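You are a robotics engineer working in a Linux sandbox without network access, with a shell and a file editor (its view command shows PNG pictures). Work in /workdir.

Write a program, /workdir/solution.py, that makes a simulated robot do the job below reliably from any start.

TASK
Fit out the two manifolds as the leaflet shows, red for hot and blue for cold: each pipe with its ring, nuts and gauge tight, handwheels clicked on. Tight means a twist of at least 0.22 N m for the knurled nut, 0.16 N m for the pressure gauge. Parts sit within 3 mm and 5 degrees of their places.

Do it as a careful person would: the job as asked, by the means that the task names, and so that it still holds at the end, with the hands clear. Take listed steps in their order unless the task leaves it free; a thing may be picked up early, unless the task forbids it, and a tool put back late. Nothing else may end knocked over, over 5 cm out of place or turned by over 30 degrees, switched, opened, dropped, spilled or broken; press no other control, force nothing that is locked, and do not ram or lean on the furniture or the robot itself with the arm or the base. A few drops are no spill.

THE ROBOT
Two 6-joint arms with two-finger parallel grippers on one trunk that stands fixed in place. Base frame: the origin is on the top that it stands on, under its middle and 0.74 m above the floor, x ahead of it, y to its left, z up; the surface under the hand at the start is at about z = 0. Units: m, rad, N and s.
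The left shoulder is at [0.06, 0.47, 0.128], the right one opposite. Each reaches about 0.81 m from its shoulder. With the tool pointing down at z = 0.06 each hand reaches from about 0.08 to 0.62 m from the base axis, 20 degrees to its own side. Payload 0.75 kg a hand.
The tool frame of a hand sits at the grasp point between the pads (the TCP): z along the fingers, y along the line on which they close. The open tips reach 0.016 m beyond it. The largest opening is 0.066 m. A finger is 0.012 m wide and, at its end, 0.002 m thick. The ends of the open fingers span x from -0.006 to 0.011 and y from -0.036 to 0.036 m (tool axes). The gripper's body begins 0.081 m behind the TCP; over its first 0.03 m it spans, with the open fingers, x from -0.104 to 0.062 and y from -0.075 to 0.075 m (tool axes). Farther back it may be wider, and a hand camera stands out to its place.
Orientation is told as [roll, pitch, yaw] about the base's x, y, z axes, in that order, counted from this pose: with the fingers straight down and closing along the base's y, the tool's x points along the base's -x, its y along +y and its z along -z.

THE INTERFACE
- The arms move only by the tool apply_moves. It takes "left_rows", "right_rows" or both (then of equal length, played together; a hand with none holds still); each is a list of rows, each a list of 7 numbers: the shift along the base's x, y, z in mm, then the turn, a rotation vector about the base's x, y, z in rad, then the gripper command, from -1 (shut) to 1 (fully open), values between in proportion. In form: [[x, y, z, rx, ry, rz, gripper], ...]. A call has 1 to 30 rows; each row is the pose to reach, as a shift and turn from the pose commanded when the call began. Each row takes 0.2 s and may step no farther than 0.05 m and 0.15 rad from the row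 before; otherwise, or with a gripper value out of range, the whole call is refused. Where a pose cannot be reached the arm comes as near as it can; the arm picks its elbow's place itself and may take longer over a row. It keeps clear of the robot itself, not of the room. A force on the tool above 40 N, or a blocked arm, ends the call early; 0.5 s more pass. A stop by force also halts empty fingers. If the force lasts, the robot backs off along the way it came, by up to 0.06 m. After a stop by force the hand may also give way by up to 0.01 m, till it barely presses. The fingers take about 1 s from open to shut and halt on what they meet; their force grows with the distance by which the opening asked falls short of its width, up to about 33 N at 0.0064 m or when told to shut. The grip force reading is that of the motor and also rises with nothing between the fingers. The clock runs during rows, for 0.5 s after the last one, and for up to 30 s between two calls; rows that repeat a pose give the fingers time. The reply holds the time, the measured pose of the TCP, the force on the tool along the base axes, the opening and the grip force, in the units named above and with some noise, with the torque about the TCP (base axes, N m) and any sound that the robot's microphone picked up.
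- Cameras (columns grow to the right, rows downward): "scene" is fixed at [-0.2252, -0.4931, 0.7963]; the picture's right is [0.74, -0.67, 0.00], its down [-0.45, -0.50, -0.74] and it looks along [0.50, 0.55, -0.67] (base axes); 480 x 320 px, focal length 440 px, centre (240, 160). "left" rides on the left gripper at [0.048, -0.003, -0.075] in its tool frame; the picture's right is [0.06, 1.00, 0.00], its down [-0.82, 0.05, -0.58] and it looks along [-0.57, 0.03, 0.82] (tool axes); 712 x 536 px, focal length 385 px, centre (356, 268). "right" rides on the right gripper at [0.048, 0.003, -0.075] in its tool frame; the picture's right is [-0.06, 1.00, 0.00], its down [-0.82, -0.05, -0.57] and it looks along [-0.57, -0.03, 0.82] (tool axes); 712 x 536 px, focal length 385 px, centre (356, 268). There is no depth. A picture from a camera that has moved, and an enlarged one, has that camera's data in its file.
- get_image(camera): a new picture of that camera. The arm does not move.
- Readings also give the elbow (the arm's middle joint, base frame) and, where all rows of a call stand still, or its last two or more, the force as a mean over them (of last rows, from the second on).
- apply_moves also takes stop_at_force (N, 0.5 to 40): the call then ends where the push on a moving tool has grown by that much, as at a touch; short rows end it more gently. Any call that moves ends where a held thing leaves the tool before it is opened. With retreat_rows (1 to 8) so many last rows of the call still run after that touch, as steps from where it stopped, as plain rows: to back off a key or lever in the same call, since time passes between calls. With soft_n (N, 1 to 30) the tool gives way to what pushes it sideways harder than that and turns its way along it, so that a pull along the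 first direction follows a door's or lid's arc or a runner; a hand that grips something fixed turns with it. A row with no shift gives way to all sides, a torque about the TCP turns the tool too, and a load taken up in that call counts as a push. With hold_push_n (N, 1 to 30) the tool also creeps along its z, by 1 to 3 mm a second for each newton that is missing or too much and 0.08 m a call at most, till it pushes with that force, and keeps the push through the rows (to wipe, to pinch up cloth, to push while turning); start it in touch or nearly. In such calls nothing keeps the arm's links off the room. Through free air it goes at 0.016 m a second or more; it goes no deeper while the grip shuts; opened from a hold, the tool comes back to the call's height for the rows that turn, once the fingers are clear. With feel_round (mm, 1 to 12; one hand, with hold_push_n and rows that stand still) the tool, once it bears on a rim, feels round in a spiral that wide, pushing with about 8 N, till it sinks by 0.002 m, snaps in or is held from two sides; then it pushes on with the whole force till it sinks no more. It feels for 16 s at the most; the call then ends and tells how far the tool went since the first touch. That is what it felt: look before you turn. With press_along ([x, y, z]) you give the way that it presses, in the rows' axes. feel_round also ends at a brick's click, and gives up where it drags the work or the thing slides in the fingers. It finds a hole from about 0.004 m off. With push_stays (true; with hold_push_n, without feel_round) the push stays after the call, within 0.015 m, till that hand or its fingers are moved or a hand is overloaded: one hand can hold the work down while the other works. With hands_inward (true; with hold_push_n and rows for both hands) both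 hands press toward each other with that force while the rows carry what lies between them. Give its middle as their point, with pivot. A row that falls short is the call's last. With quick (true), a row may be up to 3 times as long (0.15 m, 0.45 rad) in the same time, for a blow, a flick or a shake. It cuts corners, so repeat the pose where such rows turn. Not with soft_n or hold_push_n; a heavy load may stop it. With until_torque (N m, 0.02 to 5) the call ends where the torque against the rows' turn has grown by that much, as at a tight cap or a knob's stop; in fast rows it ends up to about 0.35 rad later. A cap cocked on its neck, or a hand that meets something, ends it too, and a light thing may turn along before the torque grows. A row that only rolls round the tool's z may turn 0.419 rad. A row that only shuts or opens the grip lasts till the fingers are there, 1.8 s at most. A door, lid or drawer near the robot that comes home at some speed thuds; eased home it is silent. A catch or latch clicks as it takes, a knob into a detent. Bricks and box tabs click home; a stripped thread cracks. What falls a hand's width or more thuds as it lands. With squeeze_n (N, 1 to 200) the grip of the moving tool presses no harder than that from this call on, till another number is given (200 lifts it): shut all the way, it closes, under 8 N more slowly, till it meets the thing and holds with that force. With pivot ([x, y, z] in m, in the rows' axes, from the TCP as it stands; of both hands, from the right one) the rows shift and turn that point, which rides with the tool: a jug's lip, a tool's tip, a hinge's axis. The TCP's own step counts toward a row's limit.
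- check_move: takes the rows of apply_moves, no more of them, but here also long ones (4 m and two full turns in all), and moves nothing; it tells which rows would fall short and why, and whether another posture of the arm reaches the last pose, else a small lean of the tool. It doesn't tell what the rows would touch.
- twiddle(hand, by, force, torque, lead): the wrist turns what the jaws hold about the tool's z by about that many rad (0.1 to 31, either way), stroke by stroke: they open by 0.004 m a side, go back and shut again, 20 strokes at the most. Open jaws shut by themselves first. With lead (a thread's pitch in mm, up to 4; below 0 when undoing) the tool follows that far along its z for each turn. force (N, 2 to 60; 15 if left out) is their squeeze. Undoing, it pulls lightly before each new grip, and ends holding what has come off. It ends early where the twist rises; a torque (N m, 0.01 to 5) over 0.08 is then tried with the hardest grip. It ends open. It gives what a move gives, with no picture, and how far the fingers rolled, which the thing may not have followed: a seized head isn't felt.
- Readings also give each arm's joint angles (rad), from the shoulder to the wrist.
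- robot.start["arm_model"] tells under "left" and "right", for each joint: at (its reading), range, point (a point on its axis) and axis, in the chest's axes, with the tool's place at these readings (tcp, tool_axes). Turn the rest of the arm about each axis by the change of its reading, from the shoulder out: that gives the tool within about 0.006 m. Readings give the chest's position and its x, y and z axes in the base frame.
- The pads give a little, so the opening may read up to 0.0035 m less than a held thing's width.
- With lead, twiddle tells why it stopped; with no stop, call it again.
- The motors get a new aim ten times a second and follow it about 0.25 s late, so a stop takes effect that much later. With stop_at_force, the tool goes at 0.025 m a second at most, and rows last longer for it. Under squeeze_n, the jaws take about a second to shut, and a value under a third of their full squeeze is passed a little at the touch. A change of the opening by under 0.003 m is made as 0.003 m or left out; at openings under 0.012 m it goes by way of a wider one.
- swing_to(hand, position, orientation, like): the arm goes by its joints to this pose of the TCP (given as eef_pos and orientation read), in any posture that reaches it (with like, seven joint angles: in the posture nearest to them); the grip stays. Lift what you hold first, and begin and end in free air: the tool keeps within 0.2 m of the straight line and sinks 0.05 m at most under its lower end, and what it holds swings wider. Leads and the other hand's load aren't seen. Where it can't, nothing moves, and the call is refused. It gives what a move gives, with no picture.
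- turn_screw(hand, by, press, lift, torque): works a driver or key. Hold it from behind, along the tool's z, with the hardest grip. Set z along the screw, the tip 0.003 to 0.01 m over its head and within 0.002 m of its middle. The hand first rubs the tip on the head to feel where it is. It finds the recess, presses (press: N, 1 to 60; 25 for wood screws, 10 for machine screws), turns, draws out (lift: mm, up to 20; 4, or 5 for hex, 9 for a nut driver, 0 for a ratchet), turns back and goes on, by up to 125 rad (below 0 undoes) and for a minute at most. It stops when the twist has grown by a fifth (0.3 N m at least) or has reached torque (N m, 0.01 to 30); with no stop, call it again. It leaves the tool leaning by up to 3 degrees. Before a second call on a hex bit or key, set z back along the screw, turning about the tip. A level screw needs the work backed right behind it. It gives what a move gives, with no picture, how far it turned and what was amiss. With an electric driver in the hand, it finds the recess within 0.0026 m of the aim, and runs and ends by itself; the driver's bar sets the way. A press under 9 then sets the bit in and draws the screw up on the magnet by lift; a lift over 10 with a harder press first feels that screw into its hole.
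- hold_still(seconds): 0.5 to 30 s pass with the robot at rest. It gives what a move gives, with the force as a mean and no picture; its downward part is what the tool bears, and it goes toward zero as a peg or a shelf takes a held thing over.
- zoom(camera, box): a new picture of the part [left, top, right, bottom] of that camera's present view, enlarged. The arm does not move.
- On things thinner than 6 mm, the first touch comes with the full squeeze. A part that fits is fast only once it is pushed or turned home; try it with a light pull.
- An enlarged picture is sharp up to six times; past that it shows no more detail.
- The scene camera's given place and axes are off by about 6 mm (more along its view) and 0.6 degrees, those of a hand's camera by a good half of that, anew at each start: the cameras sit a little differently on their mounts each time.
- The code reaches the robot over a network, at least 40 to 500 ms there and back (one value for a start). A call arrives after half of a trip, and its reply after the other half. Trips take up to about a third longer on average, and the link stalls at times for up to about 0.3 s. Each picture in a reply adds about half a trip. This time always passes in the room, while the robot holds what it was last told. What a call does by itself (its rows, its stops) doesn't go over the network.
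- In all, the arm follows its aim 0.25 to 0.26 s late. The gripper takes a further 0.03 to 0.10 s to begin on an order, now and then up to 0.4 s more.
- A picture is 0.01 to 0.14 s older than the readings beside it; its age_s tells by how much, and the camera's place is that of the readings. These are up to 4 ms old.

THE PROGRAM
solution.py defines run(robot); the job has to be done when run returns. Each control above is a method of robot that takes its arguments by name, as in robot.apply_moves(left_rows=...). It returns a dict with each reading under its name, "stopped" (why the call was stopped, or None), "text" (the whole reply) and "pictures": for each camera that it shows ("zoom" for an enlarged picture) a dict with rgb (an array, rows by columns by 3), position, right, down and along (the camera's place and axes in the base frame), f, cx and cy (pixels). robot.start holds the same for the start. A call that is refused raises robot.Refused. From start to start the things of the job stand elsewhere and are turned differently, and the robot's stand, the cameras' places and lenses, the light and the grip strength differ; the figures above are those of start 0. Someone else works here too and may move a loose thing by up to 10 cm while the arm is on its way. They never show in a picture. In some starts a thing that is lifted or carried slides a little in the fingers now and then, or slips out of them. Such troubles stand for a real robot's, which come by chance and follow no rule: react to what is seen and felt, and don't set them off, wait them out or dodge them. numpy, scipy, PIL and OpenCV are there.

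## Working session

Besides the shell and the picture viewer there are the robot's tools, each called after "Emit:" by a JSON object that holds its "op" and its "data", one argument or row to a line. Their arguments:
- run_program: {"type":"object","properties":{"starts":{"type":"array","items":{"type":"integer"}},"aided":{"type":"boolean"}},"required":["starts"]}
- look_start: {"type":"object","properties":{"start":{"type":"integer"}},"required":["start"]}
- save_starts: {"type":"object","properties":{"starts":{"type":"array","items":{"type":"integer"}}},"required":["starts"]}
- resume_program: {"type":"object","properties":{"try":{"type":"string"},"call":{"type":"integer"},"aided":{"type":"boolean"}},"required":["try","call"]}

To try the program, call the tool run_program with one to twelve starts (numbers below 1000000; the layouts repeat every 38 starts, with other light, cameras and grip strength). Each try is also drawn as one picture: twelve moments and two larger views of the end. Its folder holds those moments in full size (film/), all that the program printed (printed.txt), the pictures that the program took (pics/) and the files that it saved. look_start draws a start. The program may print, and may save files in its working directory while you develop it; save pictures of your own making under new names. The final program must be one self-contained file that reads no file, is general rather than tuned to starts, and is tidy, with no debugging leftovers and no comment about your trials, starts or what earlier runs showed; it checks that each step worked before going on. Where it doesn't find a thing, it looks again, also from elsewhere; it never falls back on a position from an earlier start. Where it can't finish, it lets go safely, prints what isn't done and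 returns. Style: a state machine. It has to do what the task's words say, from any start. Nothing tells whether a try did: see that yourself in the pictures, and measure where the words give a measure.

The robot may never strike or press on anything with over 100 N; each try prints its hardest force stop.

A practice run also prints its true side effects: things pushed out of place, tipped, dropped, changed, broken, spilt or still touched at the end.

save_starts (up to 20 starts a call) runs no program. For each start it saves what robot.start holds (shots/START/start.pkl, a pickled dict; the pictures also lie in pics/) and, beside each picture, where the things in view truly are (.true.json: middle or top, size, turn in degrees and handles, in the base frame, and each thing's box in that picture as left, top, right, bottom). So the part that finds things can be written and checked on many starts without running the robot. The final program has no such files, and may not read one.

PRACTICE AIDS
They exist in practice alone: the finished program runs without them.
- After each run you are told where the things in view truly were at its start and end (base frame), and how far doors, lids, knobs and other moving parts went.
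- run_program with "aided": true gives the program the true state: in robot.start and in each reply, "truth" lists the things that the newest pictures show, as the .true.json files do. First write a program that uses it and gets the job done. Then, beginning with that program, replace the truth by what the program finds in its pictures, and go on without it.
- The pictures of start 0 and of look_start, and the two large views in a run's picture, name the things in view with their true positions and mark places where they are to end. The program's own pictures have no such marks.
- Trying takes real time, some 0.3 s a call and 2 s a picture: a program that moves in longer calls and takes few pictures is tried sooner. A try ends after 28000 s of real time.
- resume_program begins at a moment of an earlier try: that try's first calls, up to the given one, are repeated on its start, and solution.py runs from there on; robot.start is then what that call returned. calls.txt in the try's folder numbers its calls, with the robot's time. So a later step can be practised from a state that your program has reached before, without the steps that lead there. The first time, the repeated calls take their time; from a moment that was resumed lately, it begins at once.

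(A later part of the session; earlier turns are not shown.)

```bash
cd /workdir && wc -l src/*.py dev/*.py && cat src/10_geometry.py src/20_vision.py
```

```text
   97 src/10_geometry.py
  212 src/20_vision.py
   92 src/30_fixture.py
   67 src/35_parts.py
  239 src/40_arm.py
   90 src/50_survey.py
  156 src/55_table.py
   34 dev/align.py
   43 dev/ba.py
   13 dev/bal.py
   13 dev/calls.py
   31 dev/col.py
   14 dev/crop.py
   31 dev/data.py
   74 dev/edges.py
   30 dev/exp.py
   54 dev/fing.py
   15 dev/g1.py
   67 dev/geo.py
   32 dev/k.py
   40 dev/kin.py
   28 dev/layouts.py
   73 dev/lib.py
   24 dev/ortho.py
    7 dev/pics.py
   48 dev/sfm.py
   18 dev/spot1.py
   34 dev/survey0.py
   11 dev/t1.py
    3 dev/t2.py
   25 dev/t3.py
   15 dev/t4.py
 1730 total
"""Fits out the two manifolds: pipes, rings, nuts, handwheels and last the gauge.

The hand cameras find the manifold plate, which also serves to calibrate the arms, and then the loose parts.
A state machine brings each part to its seat and checks it there. Lengths are in m, angles in rad, forces in N.
"""
import itertools

import cv2
import numpy as np
from scipy.spatial.transform import Rotation

MM = 0.001
X, Y, Z = np.eye(3)
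DOWN = np.diag([-1.0, 1.0, -1.0])


# ---------------------------------------------------------------- geometry

def norm(v):
    return np.linalg.norm(v, axis=-1)


def unit(v):
    return v / (norm(v)[..., None] + 1e-12)


def wrap(angle):
    return (angle + np.pi) % (2 * np.pi) - np.pi


def about_z(angle):
    c, s = np.cos(angle), np.sin(angle)
    return np.array([[c, -s, 0], [s, c, 0], [0, 0, 1]])


def about_y(angle):
    c, s = np.cos(angle), np.sin(angle)
    return np.array([[c, 0, s], [0, 1, 0], [-s, 0, c]])


def turn(vector):
    return Rotation.from_rotvec(vector).as_matrix()


def rotvec(matrix):
    return Rotation.from_matrix(matrix).as_rotvec()


def pose(axes=np.eye(3), at=(0, 0, 0)):
    T = np.eye(4)
    T[:3, :3], T[:3, 3] = axes, at
    return T


def inverse(T):
    return pose(T[:3, :3].T, -T[:3, :3].T @ T[:3, 3])


def carry(T, points):
    return np.asarray(points) @ T[:3, :3].T + T[:3, 3]


def shifted(T, by):
    return pose(T[:3, :3], T[:3, 3] + by)


def nudge(step):
    """The pose that a shift and a rotation vector, six numbers in all, stand for."""
    return pose(turn(step[3:]), step[:3])


def gap(A, B):
    """The nudge that leads from pose A to pose B, in A's axes."""
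    T = inverse(A) @ B
    return np.r_[T[:3, 3], rotvec(T[:3, :3])]


def lever(T):
    """Turns a nudge of a frame that lies at T into the same motion, told as a nudge of the outer frame."""
    R = T[:3, :3]
    return np.block([[R, np.cross(T[:3, 3], R.T).T], [np.zeros((3, 3)), R]])


def lean(axis):
    return np.arccos(np.clip(axis[2], -1, 1))


def align(a, b):
    """The smallest rotation that takes direction a to direction b."""
    axis = np.cross(a, b) + 1e-9 * np.cross(a, (0.3, 0.5, 0.8))
    return turn(unit(axis * 1e6) * np.arccos(np.clip(a @ b, -1, 1)))


def grid(*ranges):
    return np.stack(np.meshgrid(*ranges, indexing='ij'), -1).reshape(-1, len(ranges))


# ---------------------------------------------------------------- shapes and pictures

BLUE, RED, GOLD, LIGHT, DARK, GREY, COPPER, ANY = range(8)


def hues(rgb):
    """How much there is of each of the colours BLUE to COPPER, nearly whatever the light's strength."""
    r, g, b = np.moveaxis(rgb, -1, 0)
    total = r + g + b + 25
    light = 0.3 * np.log(total)
    blue, red = (b - r) / total, (r - g) / total
    return np.stack([blue, red, 1.5 * (g - b) / total, light, -light, -1.5 * abs(blue), 1.5 * red])


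def label(rgb):
    """For each pixel, a bit for each colour that it clearly has."""
    blue, red, gold, light, _, grey, _ = hues(cv2.GaussianBlur(rgb, (0, 0), 0.7))
    light = np.exp((light - np.median(light[:180:4, ::4])) / 0.3)
    plain = grey > -0.08
    marks = [blue > 0.1, (red > 0.25) & (gold < 0.11), (gold > 0.19) & (red < 0.13), plain & (light > 0.95),
             light < 0.5 + 0.3 * plain, plain & (light > 0.4), (red > 0.115) & (gold > 0.07) & (gold > 0.3 * red)]
    return sum(mark.astype(np.uint8) << bit for bit, mark in enumerate(marks))


def hidden(points, eye, rods, slack=0.4 * MM):
    """Which of the points the solid rods (end, end, radius) hide from the eye."""
    covered = np.zeros(len(points), bool)
    rays = eye - points
    for a, b, radius in rods:
        length = norm(b - a)
        axis = (b - a) / length
        height, climb = (points - a) @ axis, rays @ axis + 1e-12
        off, drift = points - a - height[:, None] * axis, rays - climb[:, None] * axis
        enter, leave = (slack - height) / climb, (length - slack - height) / climb
        first, last = np.maximum(np.minimum(enter, leave), 0), np.minimum(np.maximum(enter, leave), 1)
        nearest = np.clip(-(off * drift).sum(1) / ((drift * drift).sum(1) + 1e-12), first, last)
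        covered |= (first < last) & (norm(off + nearest[:, None] * drift) < radius - slack)
    return covered


class Shape:
    """A thing's edges, as rows: place, tangent, the way to the side with less of a colour, and that colour.

    'blur' is how far to each side of an edge the colours are sure to be those of the thing and of its background.
    """

    def __init__(self, blur=0.8 * MM):
        self.blur = blur
        self.fixed, self.sides, self.rims, self.rods = np.zeros((0, 10)), [], [], []

    @staticmethod
    def rows(places, tangents, outward, colour):
        return np.c_[places, np.broadcast_to(tangents, places.shape), np.broadcast_to(outward, places.shape),
                     np.full(len(places), colour)]

    def line(self, a, b, outward, colour, count):
        places = np.linspace(a, b, 2 * count + 1)[1::2]
        self.fixed = np.r_[self.fixed, self.rows(places, unit(np.subtract(b, a)), outward, colour)]

    def circle(self, centre, axis, radius, colour, count, outward=(1, 0)):
        """The outward direction is given as its parts along the radius and along the axis."""
        angles = (np.arange(count) + 0.5) * 2 * np.pi / count
        radial = np.c_[np.cos(angles), np.sin(angles), 0 * angles] @ align(Z, axis).T
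        self.fixed = np.r_[self.fixed, self.rows(centre + radius * radial, np.cross(axis, radial),
                                                 outward[0] * radial + outward[1] * axis, colour)]

    def panel(self, x0, x1, y0, y1, z, colour, spacing):
        corners = np.array([(x0, y0, z), (x1, y0, z), (x1, y1, z), (x0, y1, z)])
        for a, b in zip(corners, np.roll(corners, -1, 0)):
            self.line(a, b, np.cross(unit(b - a), Z), colour, int(norm(b - a) / spacing))

    def flanks(self, a, b, radius, colour, count):
        self.sides.append((np.array(a, float), np.array(b, float), radius, colour, count))

    def outline(self, low, high, radius, colour, count, bore=False):
        """What stands out against the background of a cylinder along z, or of a bore through one."""
        angles = (np.arange(count) + 0.5) * 2 * np.pi / count
        radial = np.c_[np.cos(angles), np.sin(angles), 0 * angles]
        for z, other in ((low, high), (high, low)):
            self.rims.append((radius * radial + z * Z, -radial if bore else radial, other - z, colour, bore))
        if not bore:
            self.flanks(low * Z, high * Z, radius, colour, int(count * (high - low) / (2 * np.pi * radius)) + 1)

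    def rod(self, a, b, radius):
        self.rods.append((np.array(a, float), np.array(b, float), radius))

    def edges(self, eye, rods=()):
        """The edge points that show from the eye."""
        found = [self.fixed]
        for a, b, radius, colour, count in self.sides:
            axis = unit(b - a)
            toward = eye - a - axis * ((eye - a) @ axis)
            near = min(radius / (norm(toward) + 1e-9), 1)
            for side in (1, -1):
                out = near * unit(toward) + side * np.sqrt(1 - near * near) * np.cross(axis, unit(toward))
                found.append(self.rows(np.linspace(a, b, 2 * count + 1)[1::2] + radius * out, axis, out, colour))
        for places, walls, depth, colour, bore in self.rims:
            face, rays = -np.sign(depth) * Z, eye - places
            shown = (rays @ face > 0) != ((rays * walls).sum(1) > 0)
            if bore and rays[0] @ face < 0:
                shown &= norm((places + rays * depth / rays[:, 2:])[:, :2]) < norm(places[0, :2])
            found.append(self.rows(places, np.cross(Z, walls), walls + face, colour)[shown])
        found = np.vstack(found)
        return found[~hidden(found[:, :3], eye, self.rods + list(rods))]


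def moved_rods(T, rods):
    return [(carry(T, a), carry(T, b), radius) for a, b, radius in rods]


class Fit:
    """A shape's pose in the camera, what the picture tells of it, and the share of its edges that were found."""

    def __init__(self, T, certainty, found, expected):
        self.T, self.certainty, self.found, self.share = T, certainty, found, found / max(expected, 1)


class View:
    """One picture. 'free' marks the pixels that the fingers leave open."""

    def __init__(self, picture, balance=1.0):
        self.rgb = (picture['rgb'] * balance).astype(np.float32)
        self.labels = label(self.rgb)
        self.f, self.centre = picture['f'], np.array([picture['cx'], picture['cy']]) - 0.5
        axes = np.array([picture['right'], picture['down'], picture['along']]).T
        self.given = pose(Rotation.from_matrix(axes).as_matrix(), picture['position'])
        self.free = np.ones(self.rgb.shape[:2], np.uint8)

    def pixel(self, points):
        return points[..., :2] / np.maximum(points[..., 2:], 1e-3) * self.f + self.centre

    def ray(self, pixels):
        return np.concatenate([(pixels - self.centre) / self.f, np.ones(np.shape(pixels)[:-1] + (1,))], -1)

    @staticmethod
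    def sample(image, pixels):
        """The image's values at the nearest pixels; zero outside it."""
        u, v = np.moveaxis(np.round(np.clip(pixels, -9, 9999)).astype(int), -1, 0)
        height, width = image.shape[:2]
        inside = (u > 2) & (u < width - 3) & (v > 2) & (v < height - 3)
        values = image[v.clip(0, height - 1), u.clip(0, width - 1)]
        return values * (inside if image.ndim == 2 else inside[..., None])

    def sees(self, pixels):
        return self.sample(self.free, pixels) > 0

    def project(self, T, edges):
        """Camera points, pixels and outward normals in the picture of edges whose frame lies at T."""
        points = carry(T, edges[:, :3])
        pixels = self.pixel(points)
        along, out = (self.pixel(points + 1e-4 * edges[:, k:k + 3] @ T[:3, :3].T) - pixels for k in (3, 6))
        normals = unit(np.c_[along[:, 1], -along[:, 0]])
        return points, pixels, normals * np.where((normals * out).sum(1) < 0, -1, 1)[:, None]

    def probe(self, pixels, normals, colours, reach):
        """For each pixel, the offset along its normal of the best edge of its colour, and that edge's strength."""
        steps = np.arange(-np.ceil(reach) - 3, reach + 3.01, 0.5)
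        places = pixels[:, None] + steps[:, None] * normals[:, None]
        aside = np.c_[-normals[:, 1], normals[:, 0]][:, None]
        strips = sum(cv2.remap(self.rgb, (places + k * aside).astype(np.float32), None, cv2.INTER_LINEAR,
                               borderMode=cv2.BORDER_REPLICATE) for k in (-1.2, 0, 1.2)) / 3
        levels = hues(strips)
        drops = levels[..., 3:-7] - levels[..., 7:-3]
        drops = np.concatenate([drops, np.sqrt((drops[:4] ** 2).sum(0))[None]])
        rows = np.arange(len(pixels))
        drop = drops[colours.astype(int), rows]
        peaks = np.zeros_like(drop)
        peaks[:, 1:-1] = drop[:, 1:-1] * ((drop[:, 1:-1] >= drop[:, :-2]) & (drop[:, 1:-1] > drop[:, 2:]))
        best = np.argmax(np.minimum(peaks, 0.1 + 0.3 * peaks) * np.exp(-(steps[5:-5] / reach) ** 2), 1)
        window = strips[rows[:, None], best[:, None] + np.arange(11)]
        before = window[:, :3].mean(1, keepdims=True)
        change = window[:, 8:].mean(1, keepdims=True) - before
        passed = ((window[:, 3:8] - before) * change).sum(-1) / ((change ** 2).sum(-1) + 1e-6)
        return steps[best + 5] + 1.25 - 0.5 * passed.clip(-0.1, 1.1).sum(1), peaks[rows, best]

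    def fit(self, shape, T, spread, reaches=(8, 6, 4, 3, 2, 2), rods=(), start=None):
        """Fits a shape that is thought to lie at T in the camera. The columns of 'spread' are its likely nudges."""
        z = np.zeros(spread.shape[1]) if start is None else start
        for reach in reaches:
            now = T @ nudge(spread @ z)
            edges = shape.edges(inverse(now)[:3, 3], rods)
            points, pixels, normals = self.project(now, edges)
            seen = self.sees(pixels) & (points[:, 2] > 0.02)
            if seen.sum() < 6:
                return Fit(T, np.zeros((6, 6)), 0, 0)
            edges, points, normals = edges[seen], points[seen], normals[seen]
            offsets, strengths = self.probe(pixels[seen], normals, edges[:, 9], reach)
            weights = np.clip(strengths / 0.06 - 0.4, 0, 1) / (1 + (offsets / (0.3 * reach)) ** 2)
            slopes = np.c_[normals, -(normals * points[:, :2]).sum(1) / points[:, 2]] * self.f / points[:, 2:]
            slopes = slopes @ now[:3, :3]
            J = np.c_[slopes, np.cross(edges[:, :3], slopes)]
            certainty = J.T @ (J * weights[:, None])
            z = z + np.linalg.solve(spread.T @ certainty @ spread + np.eye(len(z)),
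                                    1.2 * (spread.T @ (J.T @ (weights * offsets)) - z))
        return Fit(T @ nudge(spread @ z), certainty, ((abs(offsets) < 1.2) & (strengths > 0.035)).sum(), len(edges))

    def paint(self, colour):
        """A map of the pixels that clearly have that colour."""
        return (self.labels >> colour) & self.free

    def match(self, shape, T, shifts, rods=()):
        """For the shape at T, and so shifted in the camera: how many of its edges show, and part their colour."""
        edges = shape.edges(inverse(T)[:3, 3], rods)
        edges = edges[edges[:, 9] != ANY]
        points, _, normals = self.project(T, edges)
        pixels = self.pixel(points + shifts[:, None])
        step = normals * (1 + shape.blur * self.f / T[2, 3])
        inner, outer = (self.sample(self.labels, pixels + side * step) >> edges[:, 9].astype(int) for side in (-1, 1))
        shown = self.sees(pixels)
        return shown.sum(1), (shown & (inner & ~outer & 1)).sum(1)
```

```bash
cd /workdir && cat src/30_fixture.py src/35_parts.py src/40_arm.py
```

```text
# ---------------------------------------------------------------- the plate with its manifolds, in its own frame

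PLATE_HALF, PLATE_TOP = (0.095, 0.16), 0.012
TUBE_X, TUBE_Z, TUBE_RADIUS = {BLUE: -0.046, RED: 0.046}, 0.0424, 0.0157
TUBE_END, BANDS = {BLUE: -0.135, RED: -0.07}, {BLUE: (0.066, -0.076), RED: (0.066, -0.058)}
LABELS = {BLUE: (-0.091, -0.075, -0.027, 0.023), RED: (0.0383, 0.0543, -0.142, -0.092)}
PORT_Y, PORT_TOP = (0.03, -0.035), 0.0789
STEM_Y, STEM_TOP = 0.1, 0.0934
NIPPLE_Y, NIPPLE_TOP = -0.115, 0.0784


def manifold_shape():
    shape = Shape()
    shape.panel(-PLATE_HALF[0], PLATE_HALF[0], -PLATE_HALF[1], PLATE_HALF[1], PLATE_TOP, GREY, 8 * MM)
    for colour, x in TUBE_X.items():
        def on_tube(y, z=TUBE_Z):
            return np.array([x, y, z])

        shape.panel(*LABELS[colour], PLATE_TOP, colour, 4 * MM)
        shape.rod(on_tube(TUBE_END[colour] - 0.012), on_tube(0.125), TUBE_RADIUS)
        shape.rod(on_tube(0.123), on_tube(0.136), 0.021)
        shape.rod(on_tube(0.13), on_tube(0.16), 0.0107)
        shape.flanks(on_tube(0.138), on_tube(0.156), 0.0107, RED, 4)
        stops = (0.127, *BANDS[colour], TUBE_END[colour] - 0.009)
        for high, low in zip(stops, stops[1:]):
            if high - low > 0.03:
                shape.flanks(on_tube(high - 0.009), on_tube(low + 0.009), TUBE_RADIUS, GOLD, int((high - low) / 0.006))
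        for y, side in itertools.product(BANDS[colour], (1, -1)):
            shape.circle(on_tube(y + side * 0.00725), Y, 0.0159, colour, 24, (0, side))
        for y in PORT_Y:
            shape.circle(on_tube(y, PORT_TOP), Z, 0.0083, DARK, 24)
            shape.rod(on_tube(y), on_tube(y, PORT_TOP), 0.012)
        shape.circle(on_tube(STEM_Y, STEM_TOP), Z, 0.0034, ANY, 12)
        shape.rod(on_tube(STEM_Y), on_tube(STEM_Y, 0.074), 0.016)
        shape.rod(on_tube(STEM_Y), on_tube(STEM_Y, STEM_TOP), 0.0045)
    nipple = np.array([TUBE_X[BLUE], NIPPLE_Y, NIPPLE_TOP])
    shape.circle(nipple, Z, 0.0053, ANY, 16)
    shape.rod(nipple - 0.03 * Z, nipple - 0.008 * Z, 0.011)
    shape.rod(nipple - 0.03 * Z, nipple, 0.0055)
    return shape


def manifold_patches():
    """Places on the plate that have a telling colour."""
    patches = {GOLD: np.vstack([grid([x], np.linspace(TUBE_END[colour], 0.125, 9), [TUBE_Z])
                                for colour, x in TUBE_X.items()])}
    for colour, x in TUBE_X.items():
        x0, x1, y0, y1 = LABELS[colour]
        patches[colour] = np.r_[grid([x - 0.006, x + 0.006], BANDS[colour], [TUBE_Z + 0.008]),
                                grid([(x0 + x1) / 2], [y0 + 0.01, y1 - 0.01], [PLATE_TOP])]
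    return patches


MANIFOLDS, PATCHES = manifold_shape(), manifold_patches()


class ColourMatch:
    """Rates poses of the plate by how near its coloured patches come to pixels of their colours."""

    def __init__(self, view):
        self.view = view
        self.distances = {colour: cv2.distanceTransform(1 - view.paint(colour), cv2.DIST_L2, 3)
                          for colour in PATCHES}

    def rate(self, axes, origins, blur):
        total = 0
        for colour, places in PATCHES.items():
            pixels = self.view.pixel(np.einsum('nij,pj->npi', axes, places) + origins[:, None])
            near = 1 / (1 + (self.view.sample(self.distances[colour], pixels) / blur) ** 2)
            total = total + np.where(self.view.sees(pixels), near, 0.3).mean(1) / len(PATCHES)
        return total

    def anywhere(self, table, count=3):
        """The best few poses on the table, whose frame lies at 'table' in the camera."""
        places = grid(np.arange(0.1, 0.7, 0.012), np.arange(-0.7, 0.7, 0.012), [0])
        yaws = np.arange(0, 2 * np.pi, np.pi / 24)
        rates = np.array([self.rate((table[:3, :3] @ about_z(yaw))[None], carry(table, places), 14) for yaw in yaws])
        return [table @ pose(about_z(yaws[k]), places[rates[k].argmax()]) for k in np.argsort(-rates.max(1))[:count]]

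    def refine(self, T, spread):
        """Homes in on the best mix of the spread's nudges by drawing ever narrower samples."""
        random = np.random.default_rng(0)
        mean, cover = np.zeros(6), np.eye(6) * 2
        for blur in np.geomspace(20, 2, 14):
            z = random.multivariate_normal(mean, cover, 600)
            steps = z @ spread.T
            rates = self.rate(T[:3, :3] @ turn(steps[:, 3:]), carry(T, steps[:, :3]), blur) - 0.002 * norm(z) ** 2
            best = z[np.argsort(-rates)[:50]]
            mean, cover = best.mean(0), 0.3 * cover + 0.9 * np.cov(best.T)
        return mean


# ---------------------------------------------------------------- the loose parts, about their middles, z up

def pipe_shape(colour):
    shape = Shape()
    shape.outline(-0.0393, 0.0393, 0.008, colour, 16)
    shape.rod(-0.04 * Z, 0.04 * Z, 0.0076)
    for end in (1, -1):
        shape.circle(0.04 * end * Z, Z, 0.0058, DARK, 20)
    return shape


def ring_shape():
    shape = Shape()
    shape.outline(-0.0045, 0.0045, 0.0112, COPPER, 48)
    shape.outline(-0.004, 0.004, 0.0084, COPPER, 24, bore=True)
    return shape


def nut_shape():
    shape = Shape()
    shape.rod(-0.0125 * Z, 0.0125 * Z, 0.0145)
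    shape.circle(0.0125 * Z, Z, 0.01475, GREY, 32)
    shape.circle(0.0125 * Z, Z, 0.0086, GREY, 32, (-1, 0))
    return shape


def wheel_shape(colour):
    shape = Shape(1.5 * MM)
    shape.rod(-0.0095 * Z, 0.0095 * Z, 0.019)
    shape.outline(-0.0085, 0.0075, 0.021, colour, 32)
    shape.circle(0.0095 * Z, Z, 0.00715, colour, 32, (-1, 0))
    return shape


def gauge_shape():
    shape = Shape(3.5 * MM)
    shape.rod(-0.001 * Z, 0.019 * Z, 0.0245)
    shape.rod(-0.019 * Z, 0 * Z, 0.011)
    shape.circle(0.019 * Z, Z, 0.025, LIGHT, 48)
    shape.circle(0.019 * Z, Z, 0.0215, ANY, 40)
    shape.circle(-0.001 * Z, Z, 0.025, DARK, 32, (1, -1))
    shape.flanks(0 * Z, 0.015 * Z, 0.025, DARK, 4)
    shape.outline(-0.019, -0.003, 0.0115, GOLD, 16)
    return shape


class Kind:
    """A kind of part. 'face' is how far up its axis its telling colour lies and 'pinch' how far up it is held.

    'rests' are the ways it can lie, as its axis's lean and its middle's height; the first is the upright one.
    """

    def __init__(self, name, colour, shape, radius, half, face, pinch, rests):
        self.name, self.colour, self.shape, self.radius, self.half = name, colour, shape, radius, half
        self.face, self.pinch, self.rests = face, pinch, [(np.radians(angle), height) for angle, height in rests]


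PIPES = {colour: Kind(f'{name} pipe', colour, pipe_shape(colour), 0.008, 0.04, 0.01, 0.014, [(0, 0.044), (90, 0.008)])
         for colour, name in ((RED, 'red'), (BLUE, 'blue'))}
WHEELS = {colour: Kind(f'{name} handwheel', colour, wheel_shape(colour), 0.022, 0.0095, 0.003, 0.001, [(0, 0.0095)])
          for colour, name in ((RED, 'red'), (BLUE, 'blue'))}
RING = Kind('ring', COPPER, ring_shape(), 0.0112, 0.0045, 0, 0.002, [(0, 0.0045), (90, 0.0112)])
NUT = Kind('nut', GREY, nut_shape(), 0.0165, 0.0125, 0.0125, -0.002, [(0, 0.0125)])
GAUGE = Kind('gauge', LIGHT, gauge_shape(), 0.025, 0.019, 0.019, 0.005, [(0, 0.019), (54, 0.021)])
STOCK = {**dict.fromkeys(PIPES.values(), 2), RING: 4, NUT: 4, **dict.fromkeys(WHEELS.values(), 1), GAUGE: 1}


# ---------------------------------------------------------------- arms

FINGER_TIP = np.array([[9, 0, 15.56], [-1.48, -0.09, 15.54]]) * MM
FINGER_INNER = np.array([[-1.48, -0.09, 15.54], [-23.12, 6.01, -43.45]]) * MM
FINGER_OUTER = np.array([[7.84, 1.64, 17.37], [15.97, 18.78, -22.67]]) * MM
FINGER_TINT = np.array([1.055, 1, 0.97])
FULL_OPENING = 0.066
BASE_RADIUS, TURRET_RADIUS, MAST_RADIUS = 0.105, 0.065, 0.052


class HandCamera:
    """Knows where the camera sits on its gripper, and its colour cast; the fingers in a picture tell both."""

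    def __init__(self, side, picture, tool, opening):
        view, sign = View(picture), 1 if side == 'left' else -1
        self.given = pose(tool[:3, :3].T @ view.given[:3, :3], (0.048, -0.00285 * sign, -0.0754))
        self.given_shift = view.given[:3, 3] - (tool @ self.given)[:3, 3]
        right, along = unit(np.array([0.06 * sign, 0.998, 0])), unit(np.array([-0.574, 0.0345 * sign, 0.818]))
        axes = Rotation.from_matrix(np.array([right, np.cross(along, right), along]).T).as_matrix()
        self.mount = self.measure_mount(view, inverse(pose(axes, self.given[:3, 3])), opening)
        self.mask_fingers(view, opening)
        fingers = view.rgb[:330][cv2.erode(1 - view.free, np.ones((25, 25), np.uint8))[:330] > 0].mean(0)
        self.balance = FINGER_TINT * fingers[1] / fingers

    @staticmethod
    def measure_mount(view, tool, opening):
        fingers = Shape()
        for side in (1, -1):
            for edge, outward, count, ends in ((FINGER_TIP, Y * side, 8, (0.15, 0.85)),
                                               (FINGER_INNER, Y * side, 30, (0.03, 1)), (FINGER_OUTER, -X, 30, (0.04, 1))):
                a, b = (edge + Y * opening / 2) * (1, side, 1)
                fingers.line(a + ends[0] * (b - a), a + ends[1] * (b - a), outward, LIGHT, count)
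        points, _, normals = view.project(tool, fingers.fixed)
        light = cv2.GaussianBlur(np.log(view.rgb.sum(2) + 25), (0, 0), 1.5)
        slopes = np.dstack([cv2.Sobel(light, -1, 1, 0), cv2.Sobel(light, -1, 0, 1)]) / 8
        shifts = grid(*[np.arange(-7, 7.1, 0.7) * MM] * 3)
        pixels = view.pixel(points + (shifts @ tool[:3, :3].T)[:, None])
        best = shifts[np.clip(-(view.sample(slopes, pixels) * normals).sum(-1), -0.05, 0.1).sum(1).argmax()]
        spread = lever(inverse(tool)) @ np.diag([5 * MM] * 3 + [0.01] * 3)
        start = np.linalg.solve(spread, np.r_[best, 0, 0, 0])
        return inverse(view.fit(fingers, tool, spread, (5, 4, 3, 2, 2, 2, 2), start=start).T)

    def read_tool(self, view):
        """The tool's pose as the motors read it when the picture was taken."""
        return shifted(view.given, -self.given_shift) @ inverse(self.given)

    def mask_fingers(self, view, opening):
        shoulder = FINGER_OUTER[0] + 0.7 * (FINGER_OUTER[1] - FINGER_OUTER[0])
        root = FINGER_INNER[0] + 1.3 * (FINGER_INNER[1] - FINGER_INNER[0])
        outline = np.array([root, *FINGER_TIP[::-1], FINGER_OUTER[0], shoulder, shoulder + 0.2 * Y, root + 0.2 * Y])
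        for side in (1, -1):
            pixels = view.pixel(carry(inverse(self.mount), (outline + Y * opening / 2) * (1, side, 1)))
            cv2.fillPoly(view.free, [np.round(pixels).astype(np.int32)], 0)
        view.free = cv2.erode(view.free, np.ones((9, 9), np.uint8))


class Arm:
    """One arm. Poses are true ones; joint angles are as read, mirrored so that both arms have the same formulas.

    'errors' holds what the readings miss: six joint offsets, the sag of four joints and the shoulder's shift.
    'aim' is the commanded joint angles; friction leaves each joint behind its aim by a lag that is learnt.
    """
    ERROR_SPREAD = np.array([0.025, 0.03, 0.03, 0.06, 0.06, 0.06, 0.05, 0.08, 0.15, 0.15, 0.003, 0.003, 0.003])
    LOW, HIGH = np.array([-2.9, -1.7, 0.25, -1.3, -1.7, -2.95]), np.array([2.9, 1.12, 3.0, 1.3, 2.12, 2.95])
    LAGS = np.array([[-2.5, 2, -1, -2.5, -4, -3.5], [2.5, 0, 12, 2.7, 3.5, 3]]) / 1000
    LAG_PER_REACH = 0.086

    def __init__(self, robot, side):
        self.robot, self.side = robot, side
        model, chest = robot.start['arm_model'][side], np.array(robot.start['chest position'])
        points, at = np.array(model['point']) + chest, model['at']
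        self.shoulder, upper = points[1], points[3] - points[1]
        self.lengths = norm(upper), norm(points[5] - points[3]), norm(model['tcp'] + chest - points[5])
        self.crook = np.arctan2(upper @ about_z(at[0] * np.sign(model['axis'][0][2]))[:, 0], upper[2]) - at[1]
        self.errors, self.slack, self.slack_at = np.zeros(13), np.zeros(6), np.zeros(6)
        self.lags, self.doubt = self.LAGS.copy(), np.tile(np.diag([0, 2.0, 2.0]) ** 2, (6, 1, 1))
        self.grip = 1.0
        self.take(robot.start)
        self.lose_aim()
        self.camera = HandCamera(side, robot.start['pictures'][side], self.forward(self.q), self.opening)

    # -- kinematics

    def chain(self, q):
        """Each joint's place and axis, and the tool's pose."""
        heading = about_z(q[0])
        forearm = heading @ about_y(q[1] + q[2])
        rolled = forearm @ about_z(q[3])
        axes = rolled @ about_y(q[4]) @ about_z(q[5])
        elbow = self.shoulder + self.lengths[0] * (heading @ about_y(q[1] + self.crook))[:, 2]
        wrist = elbow + self.lengths[1] * forearm[:, 2]
        return (np.array([self.shoulder, self.shoulder, elbow, wrist, wrist, wrist]),
                np.array([Z, heading[:, 1], heading[:, 1], forearm[:, 2], rolled[:, 1], axes[:, 2]]),
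                pose(axes, wrist + self.lengths[2] * axes[:, 2]))

    def forward(self, q):
        return self.chain(q)[2]

    def backward(self, T):
        upper, fore, hand = self.lengths
        wrist = T[:3, 3] - hand * T[:3, 2] - self.shoulder
        bend = np.arccos(np.clip((wrist @ wrist - upper ** 2 - fore ** 2) / (2 * upper * fore), -1, 1))
        rise = np.arctan2(norm(wrist[:2]), wrist[2]) - np.arctan2(fore * np.sin(bend), upper + fore * np.cos(bend))
        heading = np.arctan2(wrist[1], wrist[0])
        W = (about_z(heading) @ about_y(rise + bend)).T @ T[:3, :3]
        flip = 1 if W[0, 2] >= 0 else -1
        return np.array([heading, rise - self.crook, bend + self.crook, np.arctan2(flip * W[1, 2], flip * W[0, 2]),
                         flip * np.arccos(np.clip(W[2, 2], -1, 1)), np.arctan2(flip * W[2, 1], -flip * W[2, 0])])

    def modelled(self, q):
        """The tool's pose by the error model, and how each of the errors nudges it."""
        places, axes, tool = self.chain(q)
        masses = places[3] + np.outer([0.3, 0.4, 1, 1], carry(tool, (-0.01, 0, -0.1)) - places[3])
        torques = (np.cross(masses - places[1:5], -Z) * axes[1:5]).sum(1) - (0.35, 0.25, 0, 0)
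        places, axes, tool = self.chain(q + self.errors[:6] + np.r_[0, self.errors[6:10] * torques, 0])
        turns = np.c_[np.cross(axes, tool[:3, 3] - places) @ tool[:3, :3], axes @ tool[:3, :3]]
        effects = np.r_[turns, turns[1:5] * torques[:, None], np.c_[tool[:3, :3], np.zeros((3, 3))]]
        return shifted(tool, self.errors[10:]), effects.T

    def tool(self, q=None):
        """The tool's true pose: the model's, with what the last sight of the plate nearby left unexplained."""
        q = self.q if q is None else q
        return self.modelled(q)[0] @ nudge(self.slack * np.exp(-(norm(q - self.slack_at) / 0.7) ** 2))

    def joints(self, T):
        q = wanted = self.backward(T)
        for _ in range(4):
            q = q + wrap(wanted - self.backward(self.tool(q)))
        return q

    def reaches(self, T, margin=0.0):
        q = self.backward(T) - self.errors[:6]
        return bool(np.all((q > self.LOW + margin) & (q < self.HIGH - margin))) and q[2] > self.crook + 0.3 + margin

    # -- motion

    def take(self, reply):
        axes = Rotation.from_euler('xyz', reply[self.side + '_orientation']).as_matrix() @ DOWN
        self.q = self.backward(pose(axes, reply[self.side + '_eef_pos']))
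        self.opening = reply[self.side + '_grip_width']
        return reply

    def band(self, q):
        """How far each joint trails its aim when it rises and when it falls."""
        reach = norm((self.chain(q)[0][3] - self.shoulder)[:2])
        return self.lags + np.outer([0, 1], [0, self.LAG_PER_REACH * reach, 0, 0, 0, 0])

    def lose_aim(self):
        self.aim = self.q - self.band(self.q).mean(0)
        self.doubt[:, 0, 0] += np.array([8, 20, 15, 8, 8, 8]) ** 2

    def learn(self, goal, travel):
        """A Kalman filter for each joint's unknown aim and its two lags, in mrad."""
        for joint in np.flatnonzero(abs(travel) > 0.015):
            seen = np.array([1, travel[joint] > 0, travel[joint] < 0], float)
            surprise = self.q[joint] - goal[joint]
            doubt = self.doubt[joint] + np.diag([0.2 + max((surprise * 1000) ** 2 - 6.0 ** 2, 0), 0.2, 0.2])
            gain = doubt @ seen / (seen @ doubt @ seen + 2.0 ** 2)
            change = gain * surprise
            self.aim[joint] += change[0]
            self.lags[:, joint] += change[1:]
            self.doubt[joint] = doubt - np.outer(gain, seen @ doubt)

    def send(self, aims, **options):
        """Commands joint aims, a row each, with more rows put in where a step would be too long."""
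        poses = [self.forward(self.aim)]
        for a, b in zip([self.aim] + aims, aims):
            step = gap(poses[-1], self.forward(b))
            widest = 0.4 if np.array_equal(a[:5], b[:5]) else 0.14
            count = int(max(norm(step[:3]) / 0.046, norm(step[3:]) / widest, abs(b - a).max() / 0.4)) + 1
            poses += [self.forward(q) for q in np.linspace(a, b, count + 1)[1:]]
        for first in range(0, len(poses) - 1, 30):
            origin = poses[first]
            rows = [[*((T[:3, 3] - origin[:3, 3]) / MM).tolist(), *rotvec(T[:3, :3] @ origin[:3, :3].T).tolist(), self.grip]
                    for T in poses[first + 1:first + 31]]
            reply = self.take(self.robot.apply_moves(**{self.side + '_rows': rows}, **options))
            if reply['stopped']:
                break
        self.aim = aims[-1].copy()
        if 'commanded pose is now the measured one' in reply['text']:
            self.aim = self.q.copy()
        elif reply['stopped'] or 'hold_push_n' in options:
            self.lose_aim()
        return reply

    def follow(self, path, rest=False, **options):
        """Moves through joint angles, aiming beyond them by the lags. With 'rest' it then takes the strain off."""
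        q, aim, travel, aims = self.q, self.aim, np.zeros(6), []
        for goal in path:
            rising, falling = self.band(goal)
            step = np.where(abs(goal - q) > 0.0008, goal - q, 0)
            aim = np.where(step > 0, goal - rising, np.where(step < 0, goal - falling, aim))
            q, travel = q + step, np.where(step * travel < 0, step, travel + step)
            aims.append(aim)
        if rest:
            aims += [aim, aim, aim + (q - self.band(q).mean(0) - aim) * (0, 0.6, 0.5, 0, 0, 0)]
        reply = self.send(aims, **options)
        if not reply['stopped'] and not options:
            self.learn(q, travel)
        return reply

    def straight(self, T, pace=0.03, since=None):
        """The joint path along a straight line to T, at 'pace' a row and slower at its end."""
        q = self.q if since is None else since
        start, end = self.tool(q), self.joints(T)
        count = int(max(norm(T[:3, 3] - start[:3, 3]) / pace, abs(end - q).max() / 0.13)) + 1
        shares = np.r_[np.arange(1, count), count - 0.25, count] / count
        swing = rotvec(T[:3, :3] @ start[:3, :3].T)
        return [self.joints(pose(turn(swing * share) @ start[:3, :3], start[:3, 3] + share * (T[:3, 3] - start[:3, 3])))
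                for share in shares]

    def glide(self, T, pace=0.03, **options):
        return self.follow(self.straight(T, pace), **options)

    def settle(self, T, point=np.zeros(3), within=0.6 * MM):
        """Brings a point that rides with the tool to where it is with the tool at T, by a few small moves."""
        for _ in range(4):
            miss = carry(self.tool(), point) - carry(T, point)
            if norm(miss * (1, 1, 0.3)) < within:
                break
            self.glide(T)

    def set_opening(self, opening, **options):
        self.grip = float(np.clip(2 * opening / FULL_OPENING - 1, -1, 1))
        return self.send([self.aim], **options)

    def look(self):
        view = View(self.robot.get_image(camera=self.side)['pictures'][self.side], self.camera.balance)
        self.camera.mask_fingers(view, self.opening)
        self.q = self.backward(self.camera.read_tool(view))
        view.arm, view.q = self, self.q
        return view


def eye_of(view):
    """The true pose of the camera that took a picture."""
    return view.arm.tool(view.q) @ view.arm.camera.mount
```

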